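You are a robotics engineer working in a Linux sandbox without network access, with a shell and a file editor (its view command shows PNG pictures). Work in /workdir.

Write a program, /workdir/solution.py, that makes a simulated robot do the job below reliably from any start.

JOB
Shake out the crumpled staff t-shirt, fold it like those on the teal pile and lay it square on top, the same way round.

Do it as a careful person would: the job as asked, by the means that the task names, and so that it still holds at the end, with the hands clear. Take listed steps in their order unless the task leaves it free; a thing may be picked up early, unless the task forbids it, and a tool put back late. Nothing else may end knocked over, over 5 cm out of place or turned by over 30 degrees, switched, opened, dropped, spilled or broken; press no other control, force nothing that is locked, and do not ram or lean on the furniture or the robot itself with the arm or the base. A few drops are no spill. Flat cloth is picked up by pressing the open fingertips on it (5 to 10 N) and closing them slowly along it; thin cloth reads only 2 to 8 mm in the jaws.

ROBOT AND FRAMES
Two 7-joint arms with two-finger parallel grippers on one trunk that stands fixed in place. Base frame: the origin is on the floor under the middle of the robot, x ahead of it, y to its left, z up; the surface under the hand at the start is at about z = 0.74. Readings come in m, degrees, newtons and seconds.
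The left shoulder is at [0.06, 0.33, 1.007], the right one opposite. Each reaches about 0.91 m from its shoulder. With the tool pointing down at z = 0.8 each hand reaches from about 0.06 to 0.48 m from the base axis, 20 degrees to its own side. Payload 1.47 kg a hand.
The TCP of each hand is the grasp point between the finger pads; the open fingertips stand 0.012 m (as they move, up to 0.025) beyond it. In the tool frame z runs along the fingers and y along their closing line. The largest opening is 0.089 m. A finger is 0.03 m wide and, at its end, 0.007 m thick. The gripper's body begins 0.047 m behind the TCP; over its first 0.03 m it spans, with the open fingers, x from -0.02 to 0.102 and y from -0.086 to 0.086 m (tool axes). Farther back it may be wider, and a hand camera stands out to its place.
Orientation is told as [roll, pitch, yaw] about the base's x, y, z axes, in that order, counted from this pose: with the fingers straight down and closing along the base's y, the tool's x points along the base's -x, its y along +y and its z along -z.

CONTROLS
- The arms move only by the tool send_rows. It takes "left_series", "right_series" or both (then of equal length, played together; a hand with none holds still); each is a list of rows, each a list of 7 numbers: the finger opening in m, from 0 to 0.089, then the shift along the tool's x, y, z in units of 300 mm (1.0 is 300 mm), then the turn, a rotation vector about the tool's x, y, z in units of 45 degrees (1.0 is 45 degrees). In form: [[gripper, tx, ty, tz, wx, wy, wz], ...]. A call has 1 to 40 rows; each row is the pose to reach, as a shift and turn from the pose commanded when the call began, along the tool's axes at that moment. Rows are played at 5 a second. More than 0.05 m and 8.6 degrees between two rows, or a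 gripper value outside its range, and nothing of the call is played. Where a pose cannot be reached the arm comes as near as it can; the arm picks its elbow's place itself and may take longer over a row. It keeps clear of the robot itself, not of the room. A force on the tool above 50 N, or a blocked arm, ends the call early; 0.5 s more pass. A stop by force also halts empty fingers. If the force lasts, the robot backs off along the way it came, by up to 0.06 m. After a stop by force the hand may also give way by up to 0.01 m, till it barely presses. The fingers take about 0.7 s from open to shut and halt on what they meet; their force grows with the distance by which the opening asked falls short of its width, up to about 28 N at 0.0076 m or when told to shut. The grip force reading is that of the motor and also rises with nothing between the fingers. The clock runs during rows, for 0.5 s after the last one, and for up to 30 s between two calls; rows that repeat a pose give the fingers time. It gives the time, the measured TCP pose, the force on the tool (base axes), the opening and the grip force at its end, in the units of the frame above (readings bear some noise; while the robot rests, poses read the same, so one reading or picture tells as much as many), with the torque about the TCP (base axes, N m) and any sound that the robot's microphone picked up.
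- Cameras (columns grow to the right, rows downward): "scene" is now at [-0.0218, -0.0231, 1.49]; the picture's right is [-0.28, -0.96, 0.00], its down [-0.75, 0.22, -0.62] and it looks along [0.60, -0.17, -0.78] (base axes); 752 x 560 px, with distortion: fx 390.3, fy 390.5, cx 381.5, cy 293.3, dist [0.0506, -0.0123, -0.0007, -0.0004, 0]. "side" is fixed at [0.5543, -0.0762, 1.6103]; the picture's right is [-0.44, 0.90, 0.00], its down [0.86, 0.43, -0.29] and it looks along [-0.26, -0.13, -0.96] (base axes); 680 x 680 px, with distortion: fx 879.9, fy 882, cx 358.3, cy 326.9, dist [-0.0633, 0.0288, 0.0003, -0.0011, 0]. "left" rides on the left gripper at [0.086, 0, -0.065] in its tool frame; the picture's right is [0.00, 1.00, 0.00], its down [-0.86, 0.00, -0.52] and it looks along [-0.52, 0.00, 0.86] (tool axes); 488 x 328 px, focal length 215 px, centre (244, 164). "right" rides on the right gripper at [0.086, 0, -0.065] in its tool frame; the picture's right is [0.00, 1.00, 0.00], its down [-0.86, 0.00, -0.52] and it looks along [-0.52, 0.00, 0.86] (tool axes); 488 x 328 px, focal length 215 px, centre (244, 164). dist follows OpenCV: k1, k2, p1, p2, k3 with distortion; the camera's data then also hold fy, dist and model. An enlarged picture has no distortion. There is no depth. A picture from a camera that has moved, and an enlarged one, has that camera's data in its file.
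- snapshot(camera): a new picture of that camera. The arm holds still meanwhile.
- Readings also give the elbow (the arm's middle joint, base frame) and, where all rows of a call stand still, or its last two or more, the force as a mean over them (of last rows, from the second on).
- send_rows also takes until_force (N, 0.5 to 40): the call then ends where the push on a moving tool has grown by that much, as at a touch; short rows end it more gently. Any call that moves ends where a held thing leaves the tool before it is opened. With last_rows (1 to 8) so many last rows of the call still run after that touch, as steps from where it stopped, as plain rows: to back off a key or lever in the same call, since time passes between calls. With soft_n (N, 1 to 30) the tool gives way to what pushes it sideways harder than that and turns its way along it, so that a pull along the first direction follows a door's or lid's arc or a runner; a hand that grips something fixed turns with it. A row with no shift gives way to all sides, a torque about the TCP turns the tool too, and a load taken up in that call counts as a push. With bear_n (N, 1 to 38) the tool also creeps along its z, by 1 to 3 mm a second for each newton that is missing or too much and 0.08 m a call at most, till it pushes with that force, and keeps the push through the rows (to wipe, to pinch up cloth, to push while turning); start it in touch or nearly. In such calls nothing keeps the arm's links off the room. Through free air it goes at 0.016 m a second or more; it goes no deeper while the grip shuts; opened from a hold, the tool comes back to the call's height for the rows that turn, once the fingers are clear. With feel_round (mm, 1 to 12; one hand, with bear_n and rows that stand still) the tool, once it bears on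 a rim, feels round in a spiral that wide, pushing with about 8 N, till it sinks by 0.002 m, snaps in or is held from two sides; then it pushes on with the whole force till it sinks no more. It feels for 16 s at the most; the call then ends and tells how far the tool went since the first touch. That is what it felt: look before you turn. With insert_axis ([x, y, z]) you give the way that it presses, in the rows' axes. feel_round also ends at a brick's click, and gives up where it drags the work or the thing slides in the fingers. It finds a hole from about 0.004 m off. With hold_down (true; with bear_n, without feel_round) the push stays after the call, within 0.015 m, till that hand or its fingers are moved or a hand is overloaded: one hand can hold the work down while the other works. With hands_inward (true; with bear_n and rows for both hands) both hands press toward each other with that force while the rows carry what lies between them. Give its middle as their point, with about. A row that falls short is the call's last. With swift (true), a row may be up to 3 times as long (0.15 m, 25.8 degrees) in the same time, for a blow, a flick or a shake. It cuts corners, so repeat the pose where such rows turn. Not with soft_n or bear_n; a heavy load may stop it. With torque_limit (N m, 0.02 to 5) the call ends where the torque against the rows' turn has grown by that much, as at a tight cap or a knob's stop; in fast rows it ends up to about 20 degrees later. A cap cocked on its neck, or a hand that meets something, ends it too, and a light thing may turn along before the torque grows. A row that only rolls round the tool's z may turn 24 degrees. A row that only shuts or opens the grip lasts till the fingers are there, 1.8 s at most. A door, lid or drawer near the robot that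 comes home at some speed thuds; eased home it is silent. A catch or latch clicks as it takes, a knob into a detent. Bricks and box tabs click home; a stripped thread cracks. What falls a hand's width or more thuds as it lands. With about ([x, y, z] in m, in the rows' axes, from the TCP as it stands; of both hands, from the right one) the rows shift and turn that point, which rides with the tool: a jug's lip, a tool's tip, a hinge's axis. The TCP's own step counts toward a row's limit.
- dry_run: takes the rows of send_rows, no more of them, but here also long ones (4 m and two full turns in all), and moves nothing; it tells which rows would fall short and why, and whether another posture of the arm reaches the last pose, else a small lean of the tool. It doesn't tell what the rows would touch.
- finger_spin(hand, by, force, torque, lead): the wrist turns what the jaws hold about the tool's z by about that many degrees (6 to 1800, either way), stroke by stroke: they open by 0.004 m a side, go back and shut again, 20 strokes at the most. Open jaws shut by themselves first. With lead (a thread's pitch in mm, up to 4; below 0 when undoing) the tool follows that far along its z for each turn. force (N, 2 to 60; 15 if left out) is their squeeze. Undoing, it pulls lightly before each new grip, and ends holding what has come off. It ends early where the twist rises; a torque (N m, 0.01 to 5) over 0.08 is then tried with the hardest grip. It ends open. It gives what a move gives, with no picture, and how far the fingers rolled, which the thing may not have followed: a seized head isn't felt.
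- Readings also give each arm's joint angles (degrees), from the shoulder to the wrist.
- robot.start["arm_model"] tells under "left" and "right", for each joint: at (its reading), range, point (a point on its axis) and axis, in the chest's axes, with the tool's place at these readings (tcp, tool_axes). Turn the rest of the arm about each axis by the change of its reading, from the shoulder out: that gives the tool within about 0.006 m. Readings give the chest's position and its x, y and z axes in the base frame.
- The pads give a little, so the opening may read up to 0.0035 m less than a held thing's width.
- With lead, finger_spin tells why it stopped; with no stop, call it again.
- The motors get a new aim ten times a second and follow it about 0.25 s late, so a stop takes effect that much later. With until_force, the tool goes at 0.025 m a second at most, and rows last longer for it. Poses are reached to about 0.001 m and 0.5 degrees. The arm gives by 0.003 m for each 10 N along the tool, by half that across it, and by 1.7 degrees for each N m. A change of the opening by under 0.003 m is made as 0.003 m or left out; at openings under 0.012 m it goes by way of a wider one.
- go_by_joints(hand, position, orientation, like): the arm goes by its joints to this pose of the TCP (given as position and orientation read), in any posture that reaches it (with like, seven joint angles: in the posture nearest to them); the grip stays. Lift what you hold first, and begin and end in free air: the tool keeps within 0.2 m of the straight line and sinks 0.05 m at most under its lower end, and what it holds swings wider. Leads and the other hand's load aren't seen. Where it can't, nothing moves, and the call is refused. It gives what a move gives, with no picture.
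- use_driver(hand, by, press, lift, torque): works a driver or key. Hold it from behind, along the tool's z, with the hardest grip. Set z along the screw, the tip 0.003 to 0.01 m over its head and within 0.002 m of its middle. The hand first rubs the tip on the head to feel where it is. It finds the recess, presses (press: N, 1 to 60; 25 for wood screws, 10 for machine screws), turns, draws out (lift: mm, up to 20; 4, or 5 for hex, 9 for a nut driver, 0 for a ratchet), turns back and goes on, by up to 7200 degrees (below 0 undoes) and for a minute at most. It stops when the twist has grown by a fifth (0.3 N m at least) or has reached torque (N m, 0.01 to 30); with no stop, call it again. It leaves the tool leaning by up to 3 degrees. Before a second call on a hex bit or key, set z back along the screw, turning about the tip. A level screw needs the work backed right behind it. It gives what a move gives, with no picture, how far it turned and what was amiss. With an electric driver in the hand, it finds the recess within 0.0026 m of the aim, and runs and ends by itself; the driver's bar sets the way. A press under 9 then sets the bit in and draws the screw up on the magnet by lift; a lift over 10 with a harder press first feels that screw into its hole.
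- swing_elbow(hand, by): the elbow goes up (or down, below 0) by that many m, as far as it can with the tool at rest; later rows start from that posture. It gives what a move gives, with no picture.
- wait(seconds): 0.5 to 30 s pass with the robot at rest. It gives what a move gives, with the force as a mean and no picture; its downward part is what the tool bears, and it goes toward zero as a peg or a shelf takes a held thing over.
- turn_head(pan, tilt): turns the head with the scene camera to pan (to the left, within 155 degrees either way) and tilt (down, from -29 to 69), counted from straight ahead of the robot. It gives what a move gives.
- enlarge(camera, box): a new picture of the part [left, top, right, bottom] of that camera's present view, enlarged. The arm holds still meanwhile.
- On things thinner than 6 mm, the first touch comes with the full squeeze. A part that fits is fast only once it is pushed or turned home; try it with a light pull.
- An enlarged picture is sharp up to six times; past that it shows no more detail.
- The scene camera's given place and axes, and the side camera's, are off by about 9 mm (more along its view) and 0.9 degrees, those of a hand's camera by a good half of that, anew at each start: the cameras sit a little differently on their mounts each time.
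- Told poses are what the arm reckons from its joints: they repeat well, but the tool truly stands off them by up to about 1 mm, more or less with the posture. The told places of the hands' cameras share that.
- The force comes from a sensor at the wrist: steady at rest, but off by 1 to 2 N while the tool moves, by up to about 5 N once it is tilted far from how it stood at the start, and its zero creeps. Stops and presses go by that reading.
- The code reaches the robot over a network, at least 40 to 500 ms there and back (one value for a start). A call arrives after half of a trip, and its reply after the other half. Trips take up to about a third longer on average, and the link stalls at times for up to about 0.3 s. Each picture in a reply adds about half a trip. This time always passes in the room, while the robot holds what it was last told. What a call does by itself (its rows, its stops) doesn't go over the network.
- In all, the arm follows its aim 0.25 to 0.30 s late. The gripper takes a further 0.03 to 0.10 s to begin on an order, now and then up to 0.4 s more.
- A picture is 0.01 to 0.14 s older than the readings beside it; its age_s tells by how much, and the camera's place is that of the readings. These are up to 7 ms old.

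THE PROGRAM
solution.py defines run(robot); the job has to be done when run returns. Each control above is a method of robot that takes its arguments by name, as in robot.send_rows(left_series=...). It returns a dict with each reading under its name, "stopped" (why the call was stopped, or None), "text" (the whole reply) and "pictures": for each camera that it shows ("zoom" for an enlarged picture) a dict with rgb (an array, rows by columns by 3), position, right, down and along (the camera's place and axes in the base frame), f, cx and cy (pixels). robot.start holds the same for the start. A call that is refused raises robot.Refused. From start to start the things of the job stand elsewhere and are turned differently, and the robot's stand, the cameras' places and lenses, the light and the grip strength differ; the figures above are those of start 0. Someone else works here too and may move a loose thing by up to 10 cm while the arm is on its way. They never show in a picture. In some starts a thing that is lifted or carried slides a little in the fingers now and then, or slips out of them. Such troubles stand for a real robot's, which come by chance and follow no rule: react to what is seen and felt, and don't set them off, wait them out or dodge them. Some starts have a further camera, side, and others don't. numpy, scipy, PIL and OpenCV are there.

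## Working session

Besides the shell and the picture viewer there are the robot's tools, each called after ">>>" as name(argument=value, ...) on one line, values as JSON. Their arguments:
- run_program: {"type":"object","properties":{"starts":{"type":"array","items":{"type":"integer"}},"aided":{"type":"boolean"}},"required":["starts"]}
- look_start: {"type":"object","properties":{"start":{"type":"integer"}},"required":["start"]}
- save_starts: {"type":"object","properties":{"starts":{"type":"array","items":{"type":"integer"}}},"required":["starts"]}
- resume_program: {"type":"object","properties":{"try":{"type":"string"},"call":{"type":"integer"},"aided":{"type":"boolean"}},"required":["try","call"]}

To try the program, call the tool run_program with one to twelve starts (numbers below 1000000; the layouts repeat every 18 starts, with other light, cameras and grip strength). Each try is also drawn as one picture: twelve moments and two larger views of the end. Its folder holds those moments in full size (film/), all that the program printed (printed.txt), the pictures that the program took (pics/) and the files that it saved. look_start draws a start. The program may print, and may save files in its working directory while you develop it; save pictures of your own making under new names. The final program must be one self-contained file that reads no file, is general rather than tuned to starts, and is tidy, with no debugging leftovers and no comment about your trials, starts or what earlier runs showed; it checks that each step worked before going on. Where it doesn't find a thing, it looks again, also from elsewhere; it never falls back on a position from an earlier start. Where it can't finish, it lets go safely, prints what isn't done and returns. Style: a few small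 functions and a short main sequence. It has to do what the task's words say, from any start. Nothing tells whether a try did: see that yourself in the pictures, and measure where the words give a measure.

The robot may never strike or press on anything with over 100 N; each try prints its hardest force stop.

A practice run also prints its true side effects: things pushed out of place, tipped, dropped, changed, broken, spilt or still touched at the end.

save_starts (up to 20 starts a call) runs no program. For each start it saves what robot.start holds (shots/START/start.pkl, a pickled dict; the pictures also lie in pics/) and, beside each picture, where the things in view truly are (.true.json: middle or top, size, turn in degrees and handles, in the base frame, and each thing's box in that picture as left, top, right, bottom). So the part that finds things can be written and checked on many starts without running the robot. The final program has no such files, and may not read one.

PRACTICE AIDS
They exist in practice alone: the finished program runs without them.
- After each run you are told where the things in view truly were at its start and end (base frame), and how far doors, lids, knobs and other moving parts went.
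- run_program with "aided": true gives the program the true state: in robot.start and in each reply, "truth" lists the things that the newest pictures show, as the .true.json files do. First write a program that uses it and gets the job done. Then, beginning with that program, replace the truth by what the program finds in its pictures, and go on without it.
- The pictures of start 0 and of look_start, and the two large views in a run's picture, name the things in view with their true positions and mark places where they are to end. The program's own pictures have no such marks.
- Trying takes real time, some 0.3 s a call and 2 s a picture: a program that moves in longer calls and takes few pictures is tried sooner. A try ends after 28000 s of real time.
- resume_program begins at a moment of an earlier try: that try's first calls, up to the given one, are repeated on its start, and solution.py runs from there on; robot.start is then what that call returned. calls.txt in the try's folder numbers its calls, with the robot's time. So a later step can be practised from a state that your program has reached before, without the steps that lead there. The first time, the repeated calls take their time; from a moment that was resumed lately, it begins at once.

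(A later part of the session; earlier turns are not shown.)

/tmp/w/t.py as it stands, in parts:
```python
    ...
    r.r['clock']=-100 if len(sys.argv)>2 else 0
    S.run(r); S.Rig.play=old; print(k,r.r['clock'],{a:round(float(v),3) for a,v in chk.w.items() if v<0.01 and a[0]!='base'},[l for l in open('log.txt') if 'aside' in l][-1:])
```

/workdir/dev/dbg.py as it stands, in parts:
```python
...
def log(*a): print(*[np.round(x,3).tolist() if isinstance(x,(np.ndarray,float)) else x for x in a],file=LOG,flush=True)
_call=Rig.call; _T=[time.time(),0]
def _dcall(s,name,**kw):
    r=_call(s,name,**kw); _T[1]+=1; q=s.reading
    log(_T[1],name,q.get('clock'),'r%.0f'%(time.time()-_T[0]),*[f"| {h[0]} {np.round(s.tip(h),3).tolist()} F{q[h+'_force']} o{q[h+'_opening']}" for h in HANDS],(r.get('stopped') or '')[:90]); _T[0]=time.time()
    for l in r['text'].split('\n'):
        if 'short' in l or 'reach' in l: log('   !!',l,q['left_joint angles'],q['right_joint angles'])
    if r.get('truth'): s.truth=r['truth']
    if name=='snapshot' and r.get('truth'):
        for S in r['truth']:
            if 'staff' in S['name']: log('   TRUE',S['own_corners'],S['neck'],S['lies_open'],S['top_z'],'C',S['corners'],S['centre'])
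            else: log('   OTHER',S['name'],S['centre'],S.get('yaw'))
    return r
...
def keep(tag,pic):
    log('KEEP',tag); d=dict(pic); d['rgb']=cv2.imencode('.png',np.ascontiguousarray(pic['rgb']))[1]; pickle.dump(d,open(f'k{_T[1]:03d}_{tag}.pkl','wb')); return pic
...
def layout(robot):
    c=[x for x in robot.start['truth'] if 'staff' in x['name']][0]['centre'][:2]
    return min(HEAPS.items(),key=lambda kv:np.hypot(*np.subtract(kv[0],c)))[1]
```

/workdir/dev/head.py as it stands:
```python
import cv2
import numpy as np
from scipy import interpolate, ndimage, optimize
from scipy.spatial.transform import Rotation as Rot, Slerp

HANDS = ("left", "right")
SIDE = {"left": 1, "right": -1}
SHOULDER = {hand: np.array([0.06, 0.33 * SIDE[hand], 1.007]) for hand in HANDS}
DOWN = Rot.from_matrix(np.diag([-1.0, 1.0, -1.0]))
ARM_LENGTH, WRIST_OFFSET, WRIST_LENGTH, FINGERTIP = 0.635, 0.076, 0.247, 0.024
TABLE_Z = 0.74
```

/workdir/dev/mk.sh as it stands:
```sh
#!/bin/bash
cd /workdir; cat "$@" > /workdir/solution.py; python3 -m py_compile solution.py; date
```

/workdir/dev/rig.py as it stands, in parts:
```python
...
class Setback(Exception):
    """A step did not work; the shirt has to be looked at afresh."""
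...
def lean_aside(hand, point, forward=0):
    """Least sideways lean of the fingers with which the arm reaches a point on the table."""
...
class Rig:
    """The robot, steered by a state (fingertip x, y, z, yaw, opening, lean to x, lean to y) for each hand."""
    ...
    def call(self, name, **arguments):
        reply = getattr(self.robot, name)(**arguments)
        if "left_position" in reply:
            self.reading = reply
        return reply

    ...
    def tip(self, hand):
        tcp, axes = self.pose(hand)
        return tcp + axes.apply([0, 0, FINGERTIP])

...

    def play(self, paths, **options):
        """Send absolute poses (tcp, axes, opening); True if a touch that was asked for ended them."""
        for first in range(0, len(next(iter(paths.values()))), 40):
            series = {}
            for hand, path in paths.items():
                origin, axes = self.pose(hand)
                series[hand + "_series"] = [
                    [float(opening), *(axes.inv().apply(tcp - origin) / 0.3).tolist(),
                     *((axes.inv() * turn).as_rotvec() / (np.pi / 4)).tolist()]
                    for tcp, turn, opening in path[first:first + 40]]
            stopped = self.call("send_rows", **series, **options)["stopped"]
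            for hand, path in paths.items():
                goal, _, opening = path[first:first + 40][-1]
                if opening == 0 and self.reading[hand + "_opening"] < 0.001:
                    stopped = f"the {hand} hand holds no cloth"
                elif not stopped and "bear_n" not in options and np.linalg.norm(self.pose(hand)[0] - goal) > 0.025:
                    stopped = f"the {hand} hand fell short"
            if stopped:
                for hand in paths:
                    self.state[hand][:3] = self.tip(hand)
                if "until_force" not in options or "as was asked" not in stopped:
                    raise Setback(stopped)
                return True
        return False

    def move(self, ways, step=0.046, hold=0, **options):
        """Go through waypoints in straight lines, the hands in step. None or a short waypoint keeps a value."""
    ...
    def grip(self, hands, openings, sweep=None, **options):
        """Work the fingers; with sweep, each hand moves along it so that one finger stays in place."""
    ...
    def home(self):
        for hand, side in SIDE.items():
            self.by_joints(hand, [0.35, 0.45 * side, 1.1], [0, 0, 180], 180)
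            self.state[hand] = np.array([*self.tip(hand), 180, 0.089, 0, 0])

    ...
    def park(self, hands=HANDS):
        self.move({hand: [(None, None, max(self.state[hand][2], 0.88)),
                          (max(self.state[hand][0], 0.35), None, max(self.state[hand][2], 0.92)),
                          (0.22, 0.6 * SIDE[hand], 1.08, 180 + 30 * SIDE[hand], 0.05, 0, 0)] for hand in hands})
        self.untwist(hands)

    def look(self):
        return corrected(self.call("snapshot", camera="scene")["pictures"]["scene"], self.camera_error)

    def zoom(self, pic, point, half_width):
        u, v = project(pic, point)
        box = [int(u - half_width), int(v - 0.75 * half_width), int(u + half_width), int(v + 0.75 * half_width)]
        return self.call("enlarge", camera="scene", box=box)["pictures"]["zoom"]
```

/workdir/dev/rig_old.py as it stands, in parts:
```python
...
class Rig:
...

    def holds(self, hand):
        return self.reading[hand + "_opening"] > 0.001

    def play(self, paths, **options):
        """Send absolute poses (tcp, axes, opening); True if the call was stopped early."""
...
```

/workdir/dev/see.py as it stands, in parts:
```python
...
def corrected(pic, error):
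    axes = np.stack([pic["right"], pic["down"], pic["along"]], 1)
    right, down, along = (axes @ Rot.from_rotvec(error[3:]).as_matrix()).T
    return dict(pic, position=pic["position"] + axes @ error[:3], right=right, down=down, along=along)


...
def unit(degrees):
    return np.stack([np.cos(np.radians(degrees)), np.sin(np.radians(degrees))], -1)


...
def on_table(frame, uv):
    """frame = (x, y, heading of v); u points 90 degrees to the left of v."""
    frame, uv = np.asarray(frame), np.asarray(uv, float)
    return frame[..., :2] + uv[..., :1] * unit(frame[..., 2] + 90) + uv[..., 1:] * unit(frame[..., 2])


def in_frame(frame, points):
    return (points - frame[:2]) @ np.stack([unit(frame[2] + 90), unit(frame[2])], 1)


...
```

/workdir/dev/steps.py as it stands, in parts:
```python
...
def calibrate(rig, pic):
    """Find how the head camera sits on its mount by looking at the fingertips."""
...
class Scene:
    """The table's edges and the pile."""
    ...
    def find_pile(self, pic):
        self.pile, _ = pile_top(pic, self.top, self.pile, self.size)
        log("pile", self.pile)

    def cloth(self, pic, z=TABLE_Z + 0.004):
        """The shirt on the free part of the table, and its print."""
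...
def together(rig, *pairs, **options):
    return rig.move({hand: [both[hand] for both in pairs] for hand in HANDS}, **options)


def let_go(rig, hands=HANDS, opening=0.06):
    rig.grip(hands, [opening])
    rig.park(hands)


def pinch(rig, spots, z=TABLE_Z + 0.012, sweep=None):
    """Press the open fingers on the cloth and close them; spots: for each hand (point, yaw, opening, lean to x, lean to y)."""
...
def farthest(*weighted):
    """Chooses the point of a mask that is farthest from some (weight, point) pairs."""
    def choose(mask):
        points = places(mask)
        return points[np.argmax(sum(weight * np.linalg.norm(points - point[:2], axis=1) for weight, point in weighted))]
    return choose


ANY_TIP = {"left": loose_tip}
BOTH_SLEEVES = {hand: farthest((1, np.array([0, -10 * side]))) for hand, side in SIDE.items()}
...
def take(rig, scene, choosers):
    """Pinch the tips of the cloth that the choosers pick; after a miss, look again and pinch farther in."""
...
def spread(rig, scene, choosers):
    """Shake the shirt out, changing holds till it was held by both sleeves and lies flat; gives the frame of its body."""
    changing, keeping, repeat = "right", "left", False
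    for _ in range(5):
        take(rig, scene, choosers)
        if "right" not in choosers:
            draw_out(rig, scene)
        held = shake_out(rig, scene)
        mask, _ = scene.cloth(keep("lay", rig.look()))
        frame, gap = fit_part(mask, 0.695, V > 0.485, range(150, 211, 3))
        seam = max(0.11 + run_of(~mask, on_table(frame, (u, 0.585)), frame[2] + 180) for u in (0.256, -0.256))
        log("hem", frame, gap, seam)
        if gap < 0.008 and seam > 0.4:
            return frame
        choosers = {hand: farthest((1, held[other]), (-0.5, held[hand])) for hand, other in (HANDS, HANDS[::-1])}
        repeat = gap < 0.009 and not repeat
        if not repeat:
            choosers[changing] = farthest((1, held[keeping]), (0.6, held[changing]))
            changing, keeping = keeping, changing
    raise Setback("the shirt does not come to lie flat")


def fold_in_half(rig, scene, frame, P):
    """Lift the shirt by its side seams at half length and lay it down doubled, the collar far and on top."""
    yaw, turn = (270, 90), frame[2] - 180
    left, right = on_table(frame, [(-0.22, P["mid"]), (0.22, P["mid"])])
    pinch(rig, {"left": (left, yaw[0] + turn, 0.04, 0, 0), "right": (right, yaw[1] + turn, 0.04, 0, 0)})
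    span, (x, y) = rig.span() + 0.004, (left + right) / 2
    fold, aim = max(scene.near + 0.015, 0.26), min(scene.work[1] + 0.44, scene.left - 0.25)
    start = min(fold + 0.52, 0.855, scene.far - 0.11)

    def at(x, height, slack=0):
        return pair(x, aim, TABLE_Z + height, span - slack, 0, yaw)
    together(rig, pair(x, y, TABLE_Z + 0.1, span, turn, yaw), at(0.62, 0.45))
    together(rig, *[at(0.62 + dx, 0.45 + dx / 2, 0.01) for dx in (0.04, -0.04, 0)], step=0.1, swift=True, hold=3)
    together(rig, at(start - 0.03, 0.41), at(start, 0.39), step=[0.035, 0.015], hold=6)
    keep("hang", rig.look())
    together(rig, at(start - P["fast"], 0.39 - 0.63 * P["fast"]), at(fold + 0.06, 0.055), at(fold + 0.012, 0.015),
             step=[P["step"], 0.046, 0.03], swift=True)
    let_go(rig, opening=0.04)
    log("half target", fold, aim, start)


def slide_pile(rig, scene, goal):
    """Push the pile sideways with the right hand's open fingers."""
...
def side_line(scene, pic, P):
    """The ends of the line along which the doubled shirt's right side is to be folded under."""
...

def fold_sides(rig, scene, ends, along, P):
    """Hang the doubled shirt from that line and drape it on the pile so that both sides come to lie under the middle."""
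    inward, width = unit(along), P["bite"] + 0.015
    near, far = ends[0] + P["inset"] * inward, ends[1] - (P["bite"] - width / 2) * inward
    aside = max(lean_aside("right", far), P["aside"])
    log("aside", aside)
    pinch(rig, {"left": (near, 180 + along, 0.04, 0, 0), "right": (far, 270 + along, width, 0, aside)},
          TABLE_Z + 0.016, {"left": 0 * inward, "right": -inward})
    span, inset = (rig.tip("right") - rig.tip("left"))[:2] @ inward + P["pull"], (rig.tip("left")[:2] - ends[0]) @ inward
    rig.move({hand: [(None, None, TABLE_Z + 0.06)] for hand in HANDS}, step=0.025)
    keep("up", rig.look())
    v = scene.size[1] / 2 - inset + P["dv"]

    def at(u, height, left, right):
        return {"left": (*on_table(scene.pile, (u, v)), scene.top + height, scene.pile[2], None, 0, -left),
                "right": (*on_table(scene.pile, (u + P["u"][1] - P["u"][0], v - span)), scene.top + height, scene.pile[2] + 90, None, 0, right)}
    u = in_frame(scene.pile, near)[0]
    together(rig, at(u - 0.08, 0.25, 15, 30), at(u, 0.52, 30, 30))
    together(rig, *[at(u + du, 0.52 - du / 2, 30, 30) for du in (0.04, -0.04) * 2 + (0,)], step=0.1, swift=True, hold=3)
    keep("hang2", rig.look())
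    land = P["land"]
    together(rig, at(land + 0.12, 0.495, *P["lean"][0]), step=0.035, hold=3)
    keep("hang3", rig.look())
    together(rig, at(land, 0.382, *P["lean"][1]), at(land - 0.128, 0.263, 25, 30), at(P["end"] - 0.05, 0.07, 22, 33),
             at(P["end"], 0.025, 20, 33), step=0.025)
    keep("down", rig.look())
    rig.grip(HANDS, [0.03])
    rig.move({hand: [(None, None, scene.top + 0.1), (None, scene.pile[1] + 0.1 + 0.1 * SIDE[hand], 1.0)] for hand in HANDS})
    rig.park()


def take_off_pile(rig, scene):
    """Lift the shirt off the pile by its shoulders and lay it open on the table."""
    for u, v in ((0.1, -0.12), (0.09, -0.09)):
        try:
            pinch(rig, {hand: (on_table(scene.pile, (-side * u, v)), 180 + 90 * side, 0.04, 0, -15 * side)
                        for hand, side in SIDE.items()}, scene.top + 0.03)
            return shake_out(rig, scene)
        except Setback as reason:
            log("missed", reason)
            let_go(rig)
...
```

View /workdir/dev/m.png

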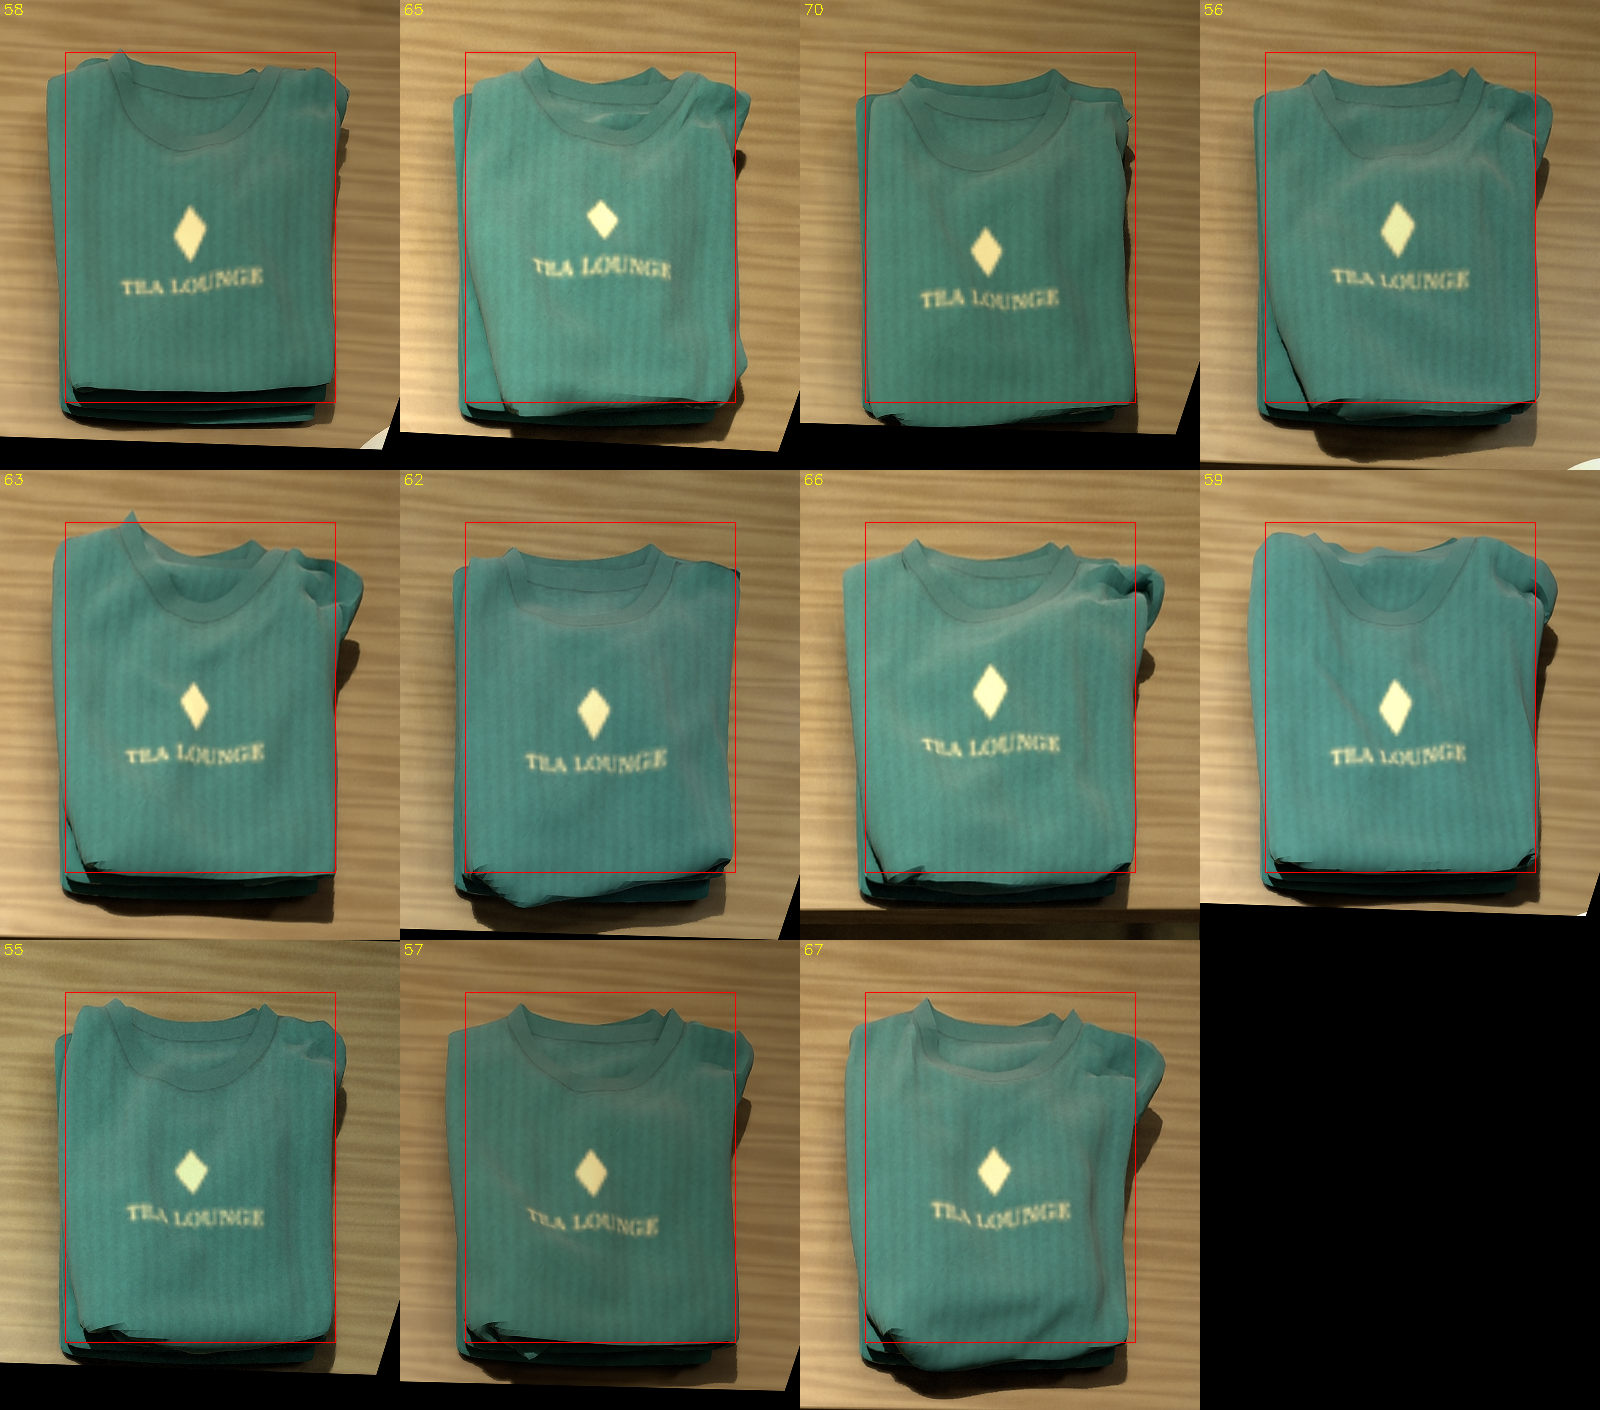

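View /workdir/start0/pics/000_side.png

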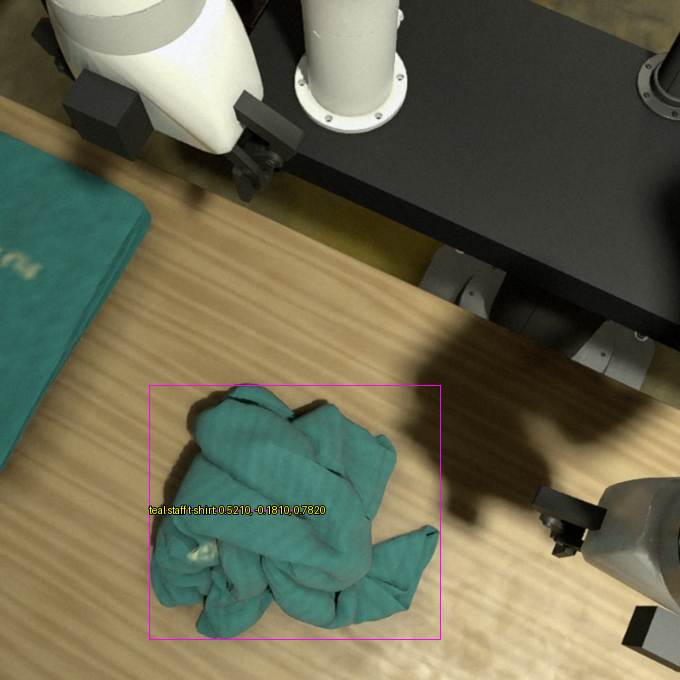

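```bash
cd /workdir && cp dev/steps.py dev/steps13.py && python3 - <<'EOF'
s=open('dev/steps.py').read()
s=s.replace("seam > 0.4:","seam > 0.385:")
s=s.replace('''    together(rig, at(start - P["fast"], 0.39 - 0.63 * P["fast"]), at(fold + 0.06, 0.055), at(fold + 0.012, 0.015),
             step=[P["step"], 0.046, 0.03], swift=True)''','''    together(rig, at(start - 0.18, 0.277), at(fold + 0.06, 0.055), at(fold + 0.012, 0.015), step=[0.095, 0.046, 0.03], swift=True)''')
s=s.replace('''    keep("hang", rig.look())\n''','')
i=s.index('def fold_sides')
s=s[:i]+'''def fold_sides(rig, scene, ends, along, P):
    """Hang the doubled shirt from that line and drape it on the pile so that both sides come to lie under the middle."""
    inward, width = unit(along), P["bite"] + 0.015
    near, far = ends[0] + P["inset"] * inward, ends[1] - (P["bite"] - width / 2) * inward
    aside = max(lean_aside("right", far), P["aside"])
    log("aside", aside)
    pinch(rig, {"left": (near, 180 + along, 0.04, 0, 0), "right": (far, 270 + along, width, 0, aside)},
          TABLE_Z + 0.016, {"left": 0 * inward, "right": -inward})
    span, inset = (rig.tip("right") - rig.tip("left"))[:2] @ inward + P["pull"], (rig.tip("left")[:2] - ends[0]) @ inward
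    rig.move({hand: [(None, None, TABLE_Z + 0.06)] for hand in HANDS}, step=0.025)
    keep("up", rig.look())
    v = scene.size[1] / 2 - inset + P["dv"]

    def at(u, height, left, right, skew=0, pull=0):
        return {"left": (*on_table(scene.pile, (u - skew, v)), scene.top + height, scene.pile[2], None, 0, -left),
                "right": (*on_table(scene.pile, (u + P["u"][1] - P["u"][0], v - span - pull)), scene.top + height, scene.pile[2] + 90, None, 0, right)}
    u = in_frame(scene.pile, near)[0]
    together(rig, at(u - 0.08, 0.25, 15, 30), at(u, 0.52, 30, 30))
    hit = together(rig, at(u, 0.52, 30, 30, pull=0.04), until_force=3)
    taut = v - in_frame(scene.pile, rig.tip("right")[:2])[1]
    log("taut", span, taut, hit)
    span = max(span, taut - 0.011)
    together(rig, *[at(u + du, 0.52 - du / 2, 30, 30, pull=-0.005) for du in (0.04, -0.04) * 2], at(u, 0.52, 30, 30), step=0.1, swift=True, hold=3)
    land, skew = P["land"], P["skew"]
    together(rig, at(land + 0.12, 0.495, 55, 60, skew), step=0.035, hold=3)
    keep("hang3", rig.look())
    together(rig, at(land, 0.382, 40, 45, skew), at(land - 0.128, 0.263, 25, 30, skew), at(P["end"] - 0.05, 0.07, 22, 33),
             at(P["end"], 0.025, 20, 33), step=0.025)
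    keep("down", rig.look())
    if P["unscoop"]:
        rig.grip(["right"], [0] * 5 + list(np.linspace(0, width - 0.005, 6)), {"right": -unit(scene.pile[2] + 180)}, bear_n=4)
        rig.grip(["left"], [0.03])
    else:
        rig.grip(HANDS, [0.03])
    leave_pile(rig, scene)


def leave_pile(rig, scene):
    rig.move({hand: [(None, None, scene.top + 0.1), (None, scene.pile[1] + 0.15 + 0.15 * SIDE[hand], 1.0)] for hand in HANDS})
    rig.park()


def stroke(rig, scene, P):
    """Draw the shoulders toward the far edge of the pile."""
    rig.move({hand: [(*on_table(scene.pile, (-side * 0.105, -0.115)), scene.top + 0.14, 180 + 90 * side, 0.02, 0, -15 * side),
                     (None, None, scene.top + 0.04)] for hand, side in SIDE.items()})
    rig.grip(HANDS, [0.02] * 10, bear_n=3)
    rig.move({hand: [(rig.state[hand][0] + P["stroke"],)] for hand in HANDS}, step=0.006, bear_n=3)
    for hand in HANDS:
        rig.state[hand][:3] = rig.tip(hand)
    leave_pile(rig, scene)


def put_down(rig, scene, hand):
    """Lift the shirt clear and lay it on the free part of the table; gives a chooser for the end that hung lowest."""
    x, y = max(scene.near + 0.13, 0.38), min(scene.right + 0.28, 0.2)
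    rig.move({hand: [(None, None, max(rig.state[hand][2], 1.0)), (x, y, 1.45, 180, None, 0, 0)]})
    rig.move({hand: [(x + 0.03, y, 1.38), (x, y, 1.45)] * 2}, step=0.08, swift=True, hold=3)
    rig.move({hand: [(min(x + 0.35, 0.73), y, TABLE_Z + 0.08)]})
    held = rig.tip(hand)
    let_go(rig, [hand])
    return {"left": farthest((1, held))}


def take_off_pile(rig, scene):
    """Pinch the shirt where it lies on the pile; gives the hand that holds it."""
    hand = "left" if scene.pile[1] > -0.3 else "right"
    for u, v in ((-0.1, -0.12), (0, 0), (0.08, 0.1), (-0.08, 0.1), (0.08, -0.1)):
        try:
            pinch(rig, {hand: (on_table(scene.pile, (u, v)), 180, 0.05, 0, 0)}, scene.top + 0.035)
            return hand
        except Setback:
            let_go(rig, [hand])
    raise Setback("the shirt is not to be found")


def clear_up(rig, scene):
    """Get the shirt onto the free part of the table and the pile into its place; gives the choosers to go on with."""
    choosers, holding = ANY_TIP, [hand for hand in HANDS if rig.holds(hand)][:1]
    let_go(rig, [hand for hand in HANDS if hand not in holding])
    pushed = np.linalg.norm(scene.pile[:2] - scene.home) > 0.02
    if not holding:
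        try:
            scene.cloth(rig.look())
            if pushed:
                take(rig, scene, {"left": BOTH_SLEEVES["left"]})
                holding = ["left"]
        except Setback:
            holding = [take_off_pile(rig, scene)]
    if holding:
        choosers = put_down(rig, scene, *holding)
    if pushed:
        scene.find_pile(keep("cleared", rig.look()))
        slide_pile(rig, scene, scene.home)
    return choosers
'''
open('dev/steps.py','w').write(s)
r=open('dev/rig.py').read()
if 'def holds' not in r:
    r=r.replace('''    def play(self''','''    def holds(self, hand):
        return self.state[hand][4] == 0 and self.reading[hand + "_opening"] >= 0.001

    def play(self''').replace('''if opening == 0 and self.reading[hand + "_opening"] < 0.001:''','''if opening == 0 and self.reading[hand + "_opening"] < 0.001:''')
    open('dev/rig.py','w').write(r)
d=open('dev/dbg.py').read()
if 'LIMIT' not in d:
    d=d.replace("def _dcall(s,name,**kw):\n","LIMIT=[1e9]\nclass TimeUp(Exception): pass\ndef _dcall(s,name,**kw):\n    if name=='snapshot' and s.reading['clock']>LIMIT[0]:\n        LIMIT[0]=1e9; raise TimeUp()\n")
    open('dev/dbg.py','w').write(d)
EOF
cat > dev/e10.py <<'EOF'
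def run(robot):
    g=Rig(robot); k=layout(robot); L=[4,11,6,16,2,9,8,12,5,1,3,13]; i=L.index(k)
    mid,bite=[(0.35,0.036),(0.356,0.046),(0.362,0.056)][i%3]
    P=dict(inset=0.010,mid=mid,bite=bite,aside=40,land=-0.03,skew=0.02,pull=0.003,u=(0.138,(0.121,0.112)[i//3%2]),end=0.121,dv=0.011,unscoop=i%2,stroke=0.02)
    log(k,P)
    def shot(tag,ztag):
        pic=keep(tag,g.look()); keep(ztag,corrected(g.zoom(pic,[*sc.pile[:2],sc.top],115),g.camera_error))
    try:
        g.home(); g.call('turn_head',pan=0,tilt=56); calibrate(g,g.look()); g.park()
        sc=Scene(g); ch=ANY_TIP; LIMIT[0]=310
        for attempt in range(4):
            try:
                fr=spread(g,sc,ch); fold_in_half(g,sc,fr,P); keep('half',g.look())
                slide_pile(g,sc,sc.work); pic=keep('pushed',g.look()); sc.find_pile(pic)
                fold_sides(g,sc,*side_line(sc,pic,P),P); shot('done','dz')
                stroke(g,sc,P); shot('smooth','sz')
                if g.reading['clock']>260: return
            except Setback as e:
                log('SETBACK',e); keep('exc',g.look())
            ch=clear_up(g,sc)
    except Exception as e:
        log(traceback.format_exc()); print('EXC',repr(e)[:150]); keep('exc',g.look())
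EOF
dev/mk.sh dev/head.py dev/see.py dev/rig.py dev/steps.py dev/dbg.py dev/e10.py; cat dev/fake.py; grep -n "left the\|leaves\|SETBACK\|Setback" runs/013_start60/log.txt | head; grep -c . runs/013_start58/log.txt; grep "KEEP done" -B3 runs/013_start*/log.txt | grep snapshot | cut -c1-60
```

```text
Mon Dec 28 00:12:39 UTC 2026
"""kinematic stand-in: checks row limits only"""
import numpy as np, pickle, json
from scipy.spatial.transform import Rotation as Rot
R0=np.diag([-1.,1.,-1.])
class Fake:
    class Refused(Exception): pass
    def __init__(s,k):
        s.start=pickle.load(open(f'/workdir/shots/{k}/start.pkl','rb')); s.start['truth']=json.load(open(f'/workdir/shots/{k}/pics/000_scene.true.json'))['things']
        s.r=dict(s.start); s.r['text']=''
    def _r(s): return dict(s.r)
    def send_rows(s,left_series=None,right_series=None,swift=False,**kw):
        n=0
        for h,rows in (('left',left_series),('right',right_series)):
            if rows is None: continue
            rows=np.array(rows); n=len(rows); assert 1<=n<=40
            p=np.vstack([[0,0,0],rows[:,1:4]*0.3]); w=Rot.from_rotvec(np.vstack([[0,0,0],rows[:,4:]*np.pi/4])); k=3 if swift else 1
            assert np.linalg.norm(np.diff(p,axis=0),axis=1).max()<=0.05*k,np.linalg.norm(np.diff(p,axis=0),axis=1)
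            assert np.degrees((w[:-1].inv()*w[1:]).magnitude()).max()<=8.6*k
            Q=Rot.from_euler('xyz',s.r[h+'_orientation'],degrees=True).as_matrix()@R0
            s.r[h+'_position']=(np.array(s.r[h+'_position'])+Q@p[-1]).tolist(); s.r[h+'_orientation']=Rot.from_matrix(Q@w[-1].as_matrix()@R0.T).as_euler('xyz',degrees=True).tolist()
            s.r[h+'_opening']=max(rows[-1,0],0.004)
        s.r['clock']=round(s.r['clock']+n*0.2+0.7,1); return s._r()
    def go_by_joints(s,hand,position,orientation,like=None):
        s.r[hand+'_position']=position; s.r[hand+'_orientation']=orientation; return s._r()
    def turn_head(s,**k): return s._r()
    def wait(s,**k): return s._r()
    def snapshot(s,camera): return s._r()
    def enlarge(s,camera,box): r=s._r(); r['pictures']={'zoom':s.r['pictures'][camera]}; return r
32:18 send_rows 38.3 r39 | l [0.419, 0.088, 1.53] F[-1.4, -0.6, -2.2] o0.0 | r [0.221, -0.601, 1.079] F[-0.1, 0.1, -0.4] o0.0496 stopped in row 5 (left hand): the held thing left the tool; the commanded pose is now the 
46:    raise Setback(stopped)
47:<run_path>.Setback: the left hand holds no cloth
168
runs/013_start55/log.txt-73 snapshot 190.9 r1 | l [0.22, 0.6
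runs/013_start56/log.txt-74 snapshot 190.2 r2 | l [0.223, 0.
runs/013_start57/log.txt-88 snapshot 254.3 r2 | l [0.222, 0.
runs/013_start58/log.txt-75 snapshot 191.1 r1 | l [0.219, 0.
runs/013_start59/log.txt-104 snapshot 285.0 r1 | l [0.221, 0
runs/013_start62/log.txt-74 snapshot 204.7 r3 | l [0.222, 0.
runs/013_start63/log.txt-90 snapshot 222.1 r1 | l [0.221, 0.
runs/013_start65/log.txt-74 snapshot 197.2 r5 | l [0.22, 0.6
runs/013_start66/log.txt-76 snapshot 200.3 r2 | l [0.221, 0.
runs/013_start67/log.txt-74 snapshot 181.9 r2 | l [0.22, 0.6
runs/013_start70/log.txt-88 snapshot 243.8 r1 | l [0.221, 0.
```

```bash
cd /workdir && sed -n '27,33p' runs/013_start60/log.txt | cut -c1-200; for s in 58 65 70 56 63; do grep "^1[5-8] send" runs/013_start$s/log.txt | cut -c1-100; echo; done; cd /tmp/w && sed -i 's/r.r\[.clock.\]=-100 if len(sys.argv)>2 else 0/r.r["clock"]=100 if len(sys.argv)>2 else 0/' t.py && python3 t.py "[4,11,6,16,2,9,8,12,5,1,3,13]" 1
```

```text
KEEP take
14 send_rows 21.8 r2 | l [0.361, 0.369, 0.873] F[-0.1, 0.1, 0.1] o0.0496 | r [0.221, -0.601, 1.079] F[0.4, -0.3, 0.0] o0.0496 
15 send_rows 23.0 r4 | l [0.332, 0.368, 0.751] F[-0.1, 0.2, -0.7] o0.0496 | r [0.221, -0.601, 1.079] F[0.1, 0.0, -0.1] o0.0496 
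16 send_rows 30.8 r76 | l [0.335, 0.369, 0.743] F[-0.2, 0.1, 6.8] o0.0072 | r [0.221, -0.601, 1.079] F[0.2, 0.2, -0.4] o0.0496 
17 send_rows 36.7 r83 | l [0.426, 0.089, 1.526] F[-1.4, -0.2, -4.5] o0.0068 | r [0.221, -0.601, 1.079] F[0.3, -0.1, 0.0] o0.0496 
18 send_rows 38.3 r39 | l [0.419, 0.088, 1.53] F[-1.4, -0.6, -2.2] o0.0 | r [0.221, -0.601, 1.079] F[-0.1, 0.1, -0.4] o0.0496 stopped in row 5 (left hand): the held thing left the tool; the commanded 
Traceback (most recent call last):
16 send_rows 26.3 r3 | l [0.374, 0.099, 0.751] F[-0.1, 0.3, -0.2] o0.0496 | r [0.222, -0.601, 1.08] 
17 send_rows 33.8 r63 | l [0.377, 0.097, 0.744] F[0.7, 0.6, 5.6] o0.0068 | r [0.222, -0.601, 1.08] F
18 send_rows 38.9 r78 | l [0.426, -0.117, 1.526] F[-0.2, 0.6, -1.7] o0.0068 | r [0.222, -0.601, 1.08

16 send_rows 29.1 r9 | l [0.438, 0.066, 0.752] F[0.0, -0.1, 0.3] o0.0496 | r [0.221, -0.599, 1.08] F
17 send_rows 37.1 r75 | l [0.44, 0.066, 0.743] F[-0.3, 1.0, 7.2] o0.0064 | r [0.221, -0.598, 1.08] F
18 send_rows 42.5 r83 | l [0.422, -0.218, 1.527] F[0.1, 0.4, -0.6] o0.0064 | r [0.221, -0.598, 1.08]

16 send_rows 28.1 r6 | l [0.403, 0.216, 0.752] F[0.5, -0.1, 0.1] o0.0496 | r [0.221, -0.6, 1.078] F[
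17 send_rows 36.1 r97 | l [0.405, 0.216, 0.744] F[0.5, 1.2, 7.0] o0.0067 | r [0.221, -0.6, 1.078] F[
18 send_rows 41.3 r73 | l [0.424, -0.014, 1.526] F[-0.4, 1.6, -1.1] o0.0064 | r [0.221, -0.6, 1.078]

16 send_rows 25.8 r4 | l [0.455, 0.088, 0.752] F[0.4, -0.1, 0.5] o0.0496 | r [0.22, -0.6, 1.079] F[-
17 send_rows 33.4 r90 | l [0.457, 0.088, 0.744] F[0.6, 1.3, 6.8] o0.0071 | r [0.22, -0.6, 1.079] F[-
18 send_rows 39.0 r84 | l [0.42, -0.218, 1.524] F[-0.7, 0.4, -1.3] o0.0071 | r [0.22, -0.6, 1.079] F

16 send_rows 25.8 r4 | l [0.445, -0.057, 0.752] F[0.2, 0.1, -0.4] o0.0495 | r [0.22, -0.599, 1.079] 
17 send_rows 29.0 r34 | l [0.448, -0.057, 0.744] F[-0.3, 2.0, 8.2] o0.0055 | r [0.22, -0.599, 1.079]
18 send_rows 34.0 r76 | l [0.447, -0.217, 1.527] F[-0.7, -0.1, -0.2] o0.0053 | r [0.22, -0.599, 1.07

4 263.6 {} ['aside 40\n']
11 267.3 {} ['aside 40\n']
6 260.8 {('wall', 'take'): 0.001, ('wall', 'shake_out'): 0.001} ['aside 40\n']
16 266.3 {('wall', 'take'): 0.004, ('wall', 'shake_out'): 0.004} ['aside 40\n']
2 264.8 {} ['aside 40\n']
9 268.3 {} ['aside 40\n']
8 267.8 {('arms', 'leave_pile'): 0.006} ['aside 40\n']
12 269.1 {('arms', 'fold_sides'): 0.002, ('arms', 'leave_pile'): -0.005} ['aside 40\n']
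5 263.6 {} ['aside 40\n']
1 266.5 {} ['aside 40\n']
3 264.8 {} ['aside 40\n']
13 268.3 {} ['aside 40\n']
```

```bash
cd /workdir && python3 - <<'EOF'
s=open('dev/steps.py').read()
s=s.replace("(None, scene.pile[1] + 0.15 + 0.15 * SIDE[hand], 1.0)]","(None, scene.pile[1] + 0.08 + 0.2 * SIDE[hand], 1.0)]")
open('dev/steps.py','w').write(s)
EOF
dev/mk.sh dev/head.py dev/see.py dev/rig.py dev/steps.py dev/dbg.py dev/e10.py; cd /tmp/w; cat > t2.py <<'EOF'
exec(open('t.py').read().replace("    S.run(r);","""    g=S.Rig(r); g.home(); g.park(); sc=S.Scene(g)
    for pos in (sc.home,sc.work):
        sc.pile[:2]=pos
        h=S.take_off_pile(g,sc); S.put_down(g,sc,h)
        for h in S.HANDS:
            g.move({h:[(0.5,0.2*S.SIDE[h],0.9,180,0)]}); S.put_down(g,sc,h)
    S.slide_pile(g,sc,sc.home)
    S.log('aside');"""))
EOF
python3 t2.py "[4,11,6,16,2,9,8,12,5,1,3,13,0]"; python3 t.py "[8,12]" 1
```

```text
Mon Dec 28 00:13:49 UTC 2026
4 137.4 {} ['aside\n']
11 138.0 {} ['aside\n']
6 137.2 {} ['aside\n']
16 137.6 {} ['aside\n']
2 138.2 {} ['aside\n']
9 138.2 {} ['aside\n']
8 137.8 {} ['aside\n']
12 138.0 {} ['aside\n']
5 137.4 {} ['aside\n']
1 137.4 {} ['aside\n']
3 137.8 {} ['aside\n']
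13 138.0 {} ['aside\n']
0 138.4 {} ['aside\n']
8 267.8 {('arms', 'leave_pile'): 0.006} ['aside 40\n']
12 269.5 {('arms', 'fold_sides'): 0.002, ('arms', 'leave_pile'): -0.005} ['aside 40\n']
```

>>> run_program(starts=[76,83,78,88,74,81,80,84,77,73,75,85], aided=true)

```text
start 76: the program ran to its end; ended at 325 s after 124 calls; force stops 0; side effects: none; picture: runs/014_start76/film.png
truly, at the start (base frame, m): teal staff t-shirt middle [0.467, 0.002, 0.782], its own corners (two of the hem, then the upper outer ends) [[0.433, 0.055, 0.742], [0.376, -0.005, 0.741], [0.511, -0.056, 0.741], [0.354, 0.105, 0.741]], the middle of its top edge [0.494, 0.009, 0.748], 13% lying open; folded teal t-shirt middle [0.425, -0.424, 0.769], turned -89.0 degrees; folded teal t-shirt middle [0.431, -0.432, 0.749], turned -91.0 degrees
truly, at the end (base frame, m): teal staff t-shirt middle [0.72, 0.152, 0.755], its own corners (two of the hem, then the upper outer ends) [[0.598, 0.274, 0.744], [0.677, 0.322, 0.742], [0.843, -0.043, 0.765], [0.567, 0.02, 0.741]], the middle of its top edge [0.828, -0.066, 0.753], 37% lying open; folded teal t-shirt middle [0.44, -0.427, 0.769], turned -89.0 degrees; folded teal t-shirt middle [0.447, -0.427, 0.749], turned -91.0 degrees
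EXC TimeUp()

start 83: the program ran to its end; ended at 297 s after 98 calls; force stops 0; side effects: shirt pile was pushed out of place; picture: runs/014_start83/film.png
truly, at the start (base frame, m): teal staff t-shirt middle [0.472, -0.066, 0.782], its own corners (two of the hem, then the upper outer ends) [[0.471, -0.003, 0.742], [0.391, -0.024, 0.741], [0.479, -0.137, 0.741], [0.43, 0.082, 0.741]], the middle of its top edge [0.499, -0.073, 0.748], 13% lying open; folded teal t-shirt middle [0.425, -0.524, 0.769], turned -89.0 degrees; folded teal t-shirt middle [0.431, -0.532, 0.749], turned -91.0 degrees
truly, at the end (base frame, m): teal staff t-shirt middle [0.413, -0.174, 0.794], its own corners (two of the hem, then the upper outer ends) [[0.493, -0.216, 0.789], [0.543, -0.214, 0.786], [0.479, -0.123, 0.794], [0.481, -0.222, 0.78]], the middle of its top edge [0.596, -0.173, 0.781], 28% lying open

start 78: the program ran to its end; ended at 361 s after 110 calls; force stops 0; side effects: none; picture: runs/014_start78/film.png
truly, at the start (base frame, m): teal staff t-shirt middle [0.416, 0.263, 0.782], its own corners (two of the hem, then the upper outer ends) [[0.39, 0.321, 0.742], [0.325, 0.269, 0.741], [0.451, 0.2, 0.741], [0.319, 0.382, 0.741]], the middle of its top edge [0.444, 0.267, 0.748], 13% lying open; folded teal t-shirt middle [0.425, -0.224, 0.769], turned -89.0 degrees; folded teal t-shirt middle [0.431, -0.232, 0.749], turned -91.0 degrees
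truly, at the end (base frame, m): teal staff t-shirt middle [0.737, 0.287, 0.748], its own corners (two of the hem, then the upper outer ends) [[0.793, 0.712, 0.742], [0.536, 0.434, 0.742], [0.747, -0.044, 0.749], [0.498, 0.319, 0.743]], the middle of its top edge [0.71, 0.045, 0.742], 51% lying open
EXC TimeUp()

start 88: the program ran to its end; ended at 345 s after 124 calls; force stops 0; side effects: none; picture: runs/014_start88/film.png
truly, at the start (base frame, m): teal staff t-shirt middle [0.493, 0.122, 0.782], its own corners (two of the hem, then the upper outer ends) [[0.459, 0.175, 0.742], [0.402, 0.115, 0.741], [0.536, 0.064, 0.741], [0.38, 0.226, 0.741]], the middle of its top edge [0.52, 0.129, 0.748], 13% lying open; folded teal t-shirt middle [0.425, -0.324, 0.769], turned -89.0 degrees; folded teal t-shirt middle [0.431, -0.332, 0.749], turned -91.0 degrees
truly, at the end (base frame, m): teal staff t-shirt middle [0.73, 0.217, 0.748], its own corners (two of the hem, then the upper outer ends) [[0.503, 0.432, 0.742], [0.814, 0.565, 0.748], [0.561, 0.226, 0.741], [0.636, -0.061, 0.744]], the middle of its top edge [0.786, -0.057, 0.746], 52% lying open
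EXC TimeUp()

start 74: the program ran to its end; ended at 321 s after 102 calls; force stops 0; side effects: shirt pile was pushed out of place; picture: runs/014_start74/film.png
truly, at the start (base frame, m): teal staff t-shirt middle [0.503, -0.037, 0.782], its own corners (two of the hem, then the upper outer ends) [[0.492, 0.025, 0.742], [0.417, -0.007, 0.741], [0.52, -0.107, 0.741], [0.44, 0.103, 0.741]], the middle of its top edge [0.53, -0.041, 0.748], 13% lying open; folded teal t-shirt middle [0.475, -0.524, 0.769], turned -89.0 degrees; folded teal t-shirt middle [0.481, -0.532, 0.749], turned -91.0 degrees
truly, at the end (base frame, m): teal staff t-shirt middle [0.594, 0.206, 0.771], its own corners (two of the hem, then the upper outer ends) [[0.437, 0.236, 0.742], [0.409, 0.196, 0.741], [0.612, 0.165, 0.741], [0.569, 0.229, 0.743]], the middle of its top edge [0.765, 0.233, 0.743], 18% lying open
EXC TimeUp()

start 81: the program ran to its end; ended at 317 s after 110 calls; force stops 0; side effects: none; picture: runs/014_start81/film.png
truly, at the start (base frame, m): teal staff t-shirt middle [0.536, -0.155, 0.782], its own corners (two of the hem, then the upper outer ends) [[0.505, -0.101, 0.742], [0.445, -0.158, 0.741], [0.577, -0.215, 0.741], [0.429, -0.046, 0.741]], the middle of its top edge [0.563, -0.15, 0.748], 13% lying open
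truly, at the end (base frame, m): teal staff t-shirt middle [0.609, 0.203, 0.771], its own corners (two of the hem, then the upper outer ends) [[0.459, 0.279, 0.742], [0.47, 0.17, 0.742], [0.629, 0.164, 0.741], [0.595, 0.223, 0.741]], the middle of its top edge [0.689, 0.175, 0.767], 19% lying open
EXC TimeUp()

start 80: the program ran to its end; ended at 347 s after 123 calls; force stops 0; side effects: none; picture: runs/014_start80/film.png
truly, at the start (base frame, m): teal staff t-shirt middle [0.634, -0.169, 0.782], its own corners (two of the hem, then the upper outer ends) [[0.621, -0.107, 0.742], [0.547, -0.143, 0.741], [0.655, -0.238, 0.741], [0.565, -0.032, 0.741]], the middle of its top edge [0.662, -0.172, 0.748], 13% lying open
truly, at the end (base frame, m): teal staff t-shirt middle [0.708, 0.027, 0.749], its own corners (two of the hem, then the upper outer ends) [[0.672, -0.308, 0.742], [0.772, -0.328, 0.747], [0.63, 0.143, 0.747], [0.453, 0.147, 0.742]], the middle of its top edge [0.789, 0.328, 0.742], 53% lying open
EXC TimeUp()

start 84: the program ran to its end; ended at 332 s after 110 calls; force stops 0; side effects: staff shirt is still touched; picture: runs/014_start84/film.png
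truly, at the start (base frame, m): teal staff t-shirt middle [0.654, -0.165, 0.782], its own corners (two of the hem, then the upper outer ends) [[0.649, -0.102, 0.742], [0.57, -0.128, 0.741], [0.664, -0.236, 0.741], [0.604, -0.02, 0.741]], the middle of its top edge [0.68, -0.171, 0.748], 13% lying open
truly, at the end (base frame, m): teal staff t-shirt middle [0.58, 0.153, 0.772], its own corners (two of the hem, then the upper outer ends) [[0.527, 0.379, 0.782], [0.512, 0.334, 0.777], [0.593, -0.075, 0.783], [0.545, 0.006, 0.747]], the middle of its top edge [0.625, -0.038, 0.742], 24% lying open
EXC TimeUp()

start 77: the program ran to its end; ended at 339 s after 124 calls; force stops 0; side effects: none; picture: runs/014_start77/film.png
truly, at the start (base frame, m): teal staff t-shirt middle [0.495, 0.028, 0.782], its own corners (two of the hem, then the upper outer ends) [[0.47, 0.086, 0.742], [0.404, 0.037, 0.741], [0.528, -0.036, 0.741], [0.401, 0.15, 0.741]], the middle of its top edge [0.522, 0.031, 0.748], 13% lying open; folded teal t-shirt middle [0.425, -0.424, 0.769], turned -89.0 degrees; folded teal t-shirt middle [0.431, -0.432, 0.749], turned -91.0 degrees
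truly, at the end (base frame, m): teal staff t-shirt middle [0.719, 0.112, 0.748], its own corners (two of the hem, then the upper outer ends) [[0.517, 0.344, 0.742], [0.81, 0.437, 0.754], [0.507, 0.09, 0.745], [0.641, -0.163, 0.741]], the middle of its top edge [0.768, -0.161, 0.76], 54% lying open; folded teal t-shirt middle [0.433, -0.426, 0.769], turned -90.0 degrees; folded teal t-shirt middle [0.44, -0.425, 0.749], turned -91.0 degrees
EXC TimeUp()

start 73: the program ran to its end; ended at 296 s after 112 calls; force stops 0; side effects: shirt pile was pushed out of place; picture: runs/014_start73/film.png
truly, at the start (base frame, m): teal staff t-shirt middle [0.449, 0.064, 0.782], its own corners (two of the hem, then the upper outer ends) [[0.41, 0.113, 0.742], [0.36, 0.048, 0.741], [0.498, 0.011, 0.741], [0.326, 0.156, 0.741]], the middle of its top edge [0.475, 0.074, 0.748], 13% lying open; folded teal t-shirt middle [0.425, -0.424, 0.769], turned -89.0 degrees
truly, at the end (base frame, m): teal staff t-shirt middle [0.409, -0.177, 0.795], its own corners (two of the hem, then the upper outer ends) [[0.512, -0.22, 0.785], [0.53, -0.238, 0.787], [0.44, -0.121, 0.793], [0.474, -0.237, 0.78]], the middle of its top edge [0.591, -0.181, 0.785], 28% lying open

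start 75: the program ran to its end; ended at 263 s after 96 calls; force stops 0; side effects: shirt pile was pushed out of place; picture: runs/014_start75/film.png
truly, at the start (base frame, m): teal staff t-shirt middle [0.511, -0.049, 0.782], its own corners (two of the hem, then the upper outer ends) [[0.499, 0.013, 0.742], [0.424, -0.022, 0.741], [0.53, -0.119, 0.741], [0.445, 0.089, 0.741]], the middle of its top edge [0.539, -0.052, 0.748], 13% lying open; folded teal t-shirt middle [0.475, -0.474, 0.769], turned -89.0 degrees; folded teal t-shirt middle [0.481, -0.482, 0.749], turned -91.0 degrees
truly, at the end (base frame, m): teal staff t-shirt middle [0.433, -0.19, 0.796], its own corners (two of the hem, then the upper outer ends) [[0.535, -0.218, 0.781], [0.563, -0.213, 0.785], [0.464, -0.132, 0.797], [0.528, -0.223, 0.78]], the middle of its top edge [0.609, -0.195, 0.781], 27% lying open

start 85: the program ran to its end; ended at 336 s after 126 calls; force stops 0; side effects: none; picture: runs/014_start85/film.png
truly, at the start (base frame, m): teal staff t-shirt middle [0.557, -0.032, 0.782], its own corners (two of the hem, then the upper outer ends) [[0.527, 0.024, 0.742], [0.466, -0.033, 0.741], [0.597, -0.092, 0.741], [0.451, 0.079, 0.741]], the middle of its top edge [0.584, -0.026, 0.748], 13% lying open; folded teal t-shirt middle [0.525, -0.474, 0.769], turned -89.0 degrees; folded teal t-shirt middle [0.531, -0.482, 0.749], turned -91.0 degrees
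truly, at the end (base frame, m): teal staff t-shirt middle [0.695, 0.069, 0.747], its own corners (two of the hem, then the upper outer ends) [[0.53, -0.017, 0.754], [0.8, -0.297, 0.754], [0.443, -0.074, 0.741], [0.772, 0.427, 0.756]], the middle of its top edge [0.544, 0.282, 0.742], 58% lying open
EXC TimeUp()
```

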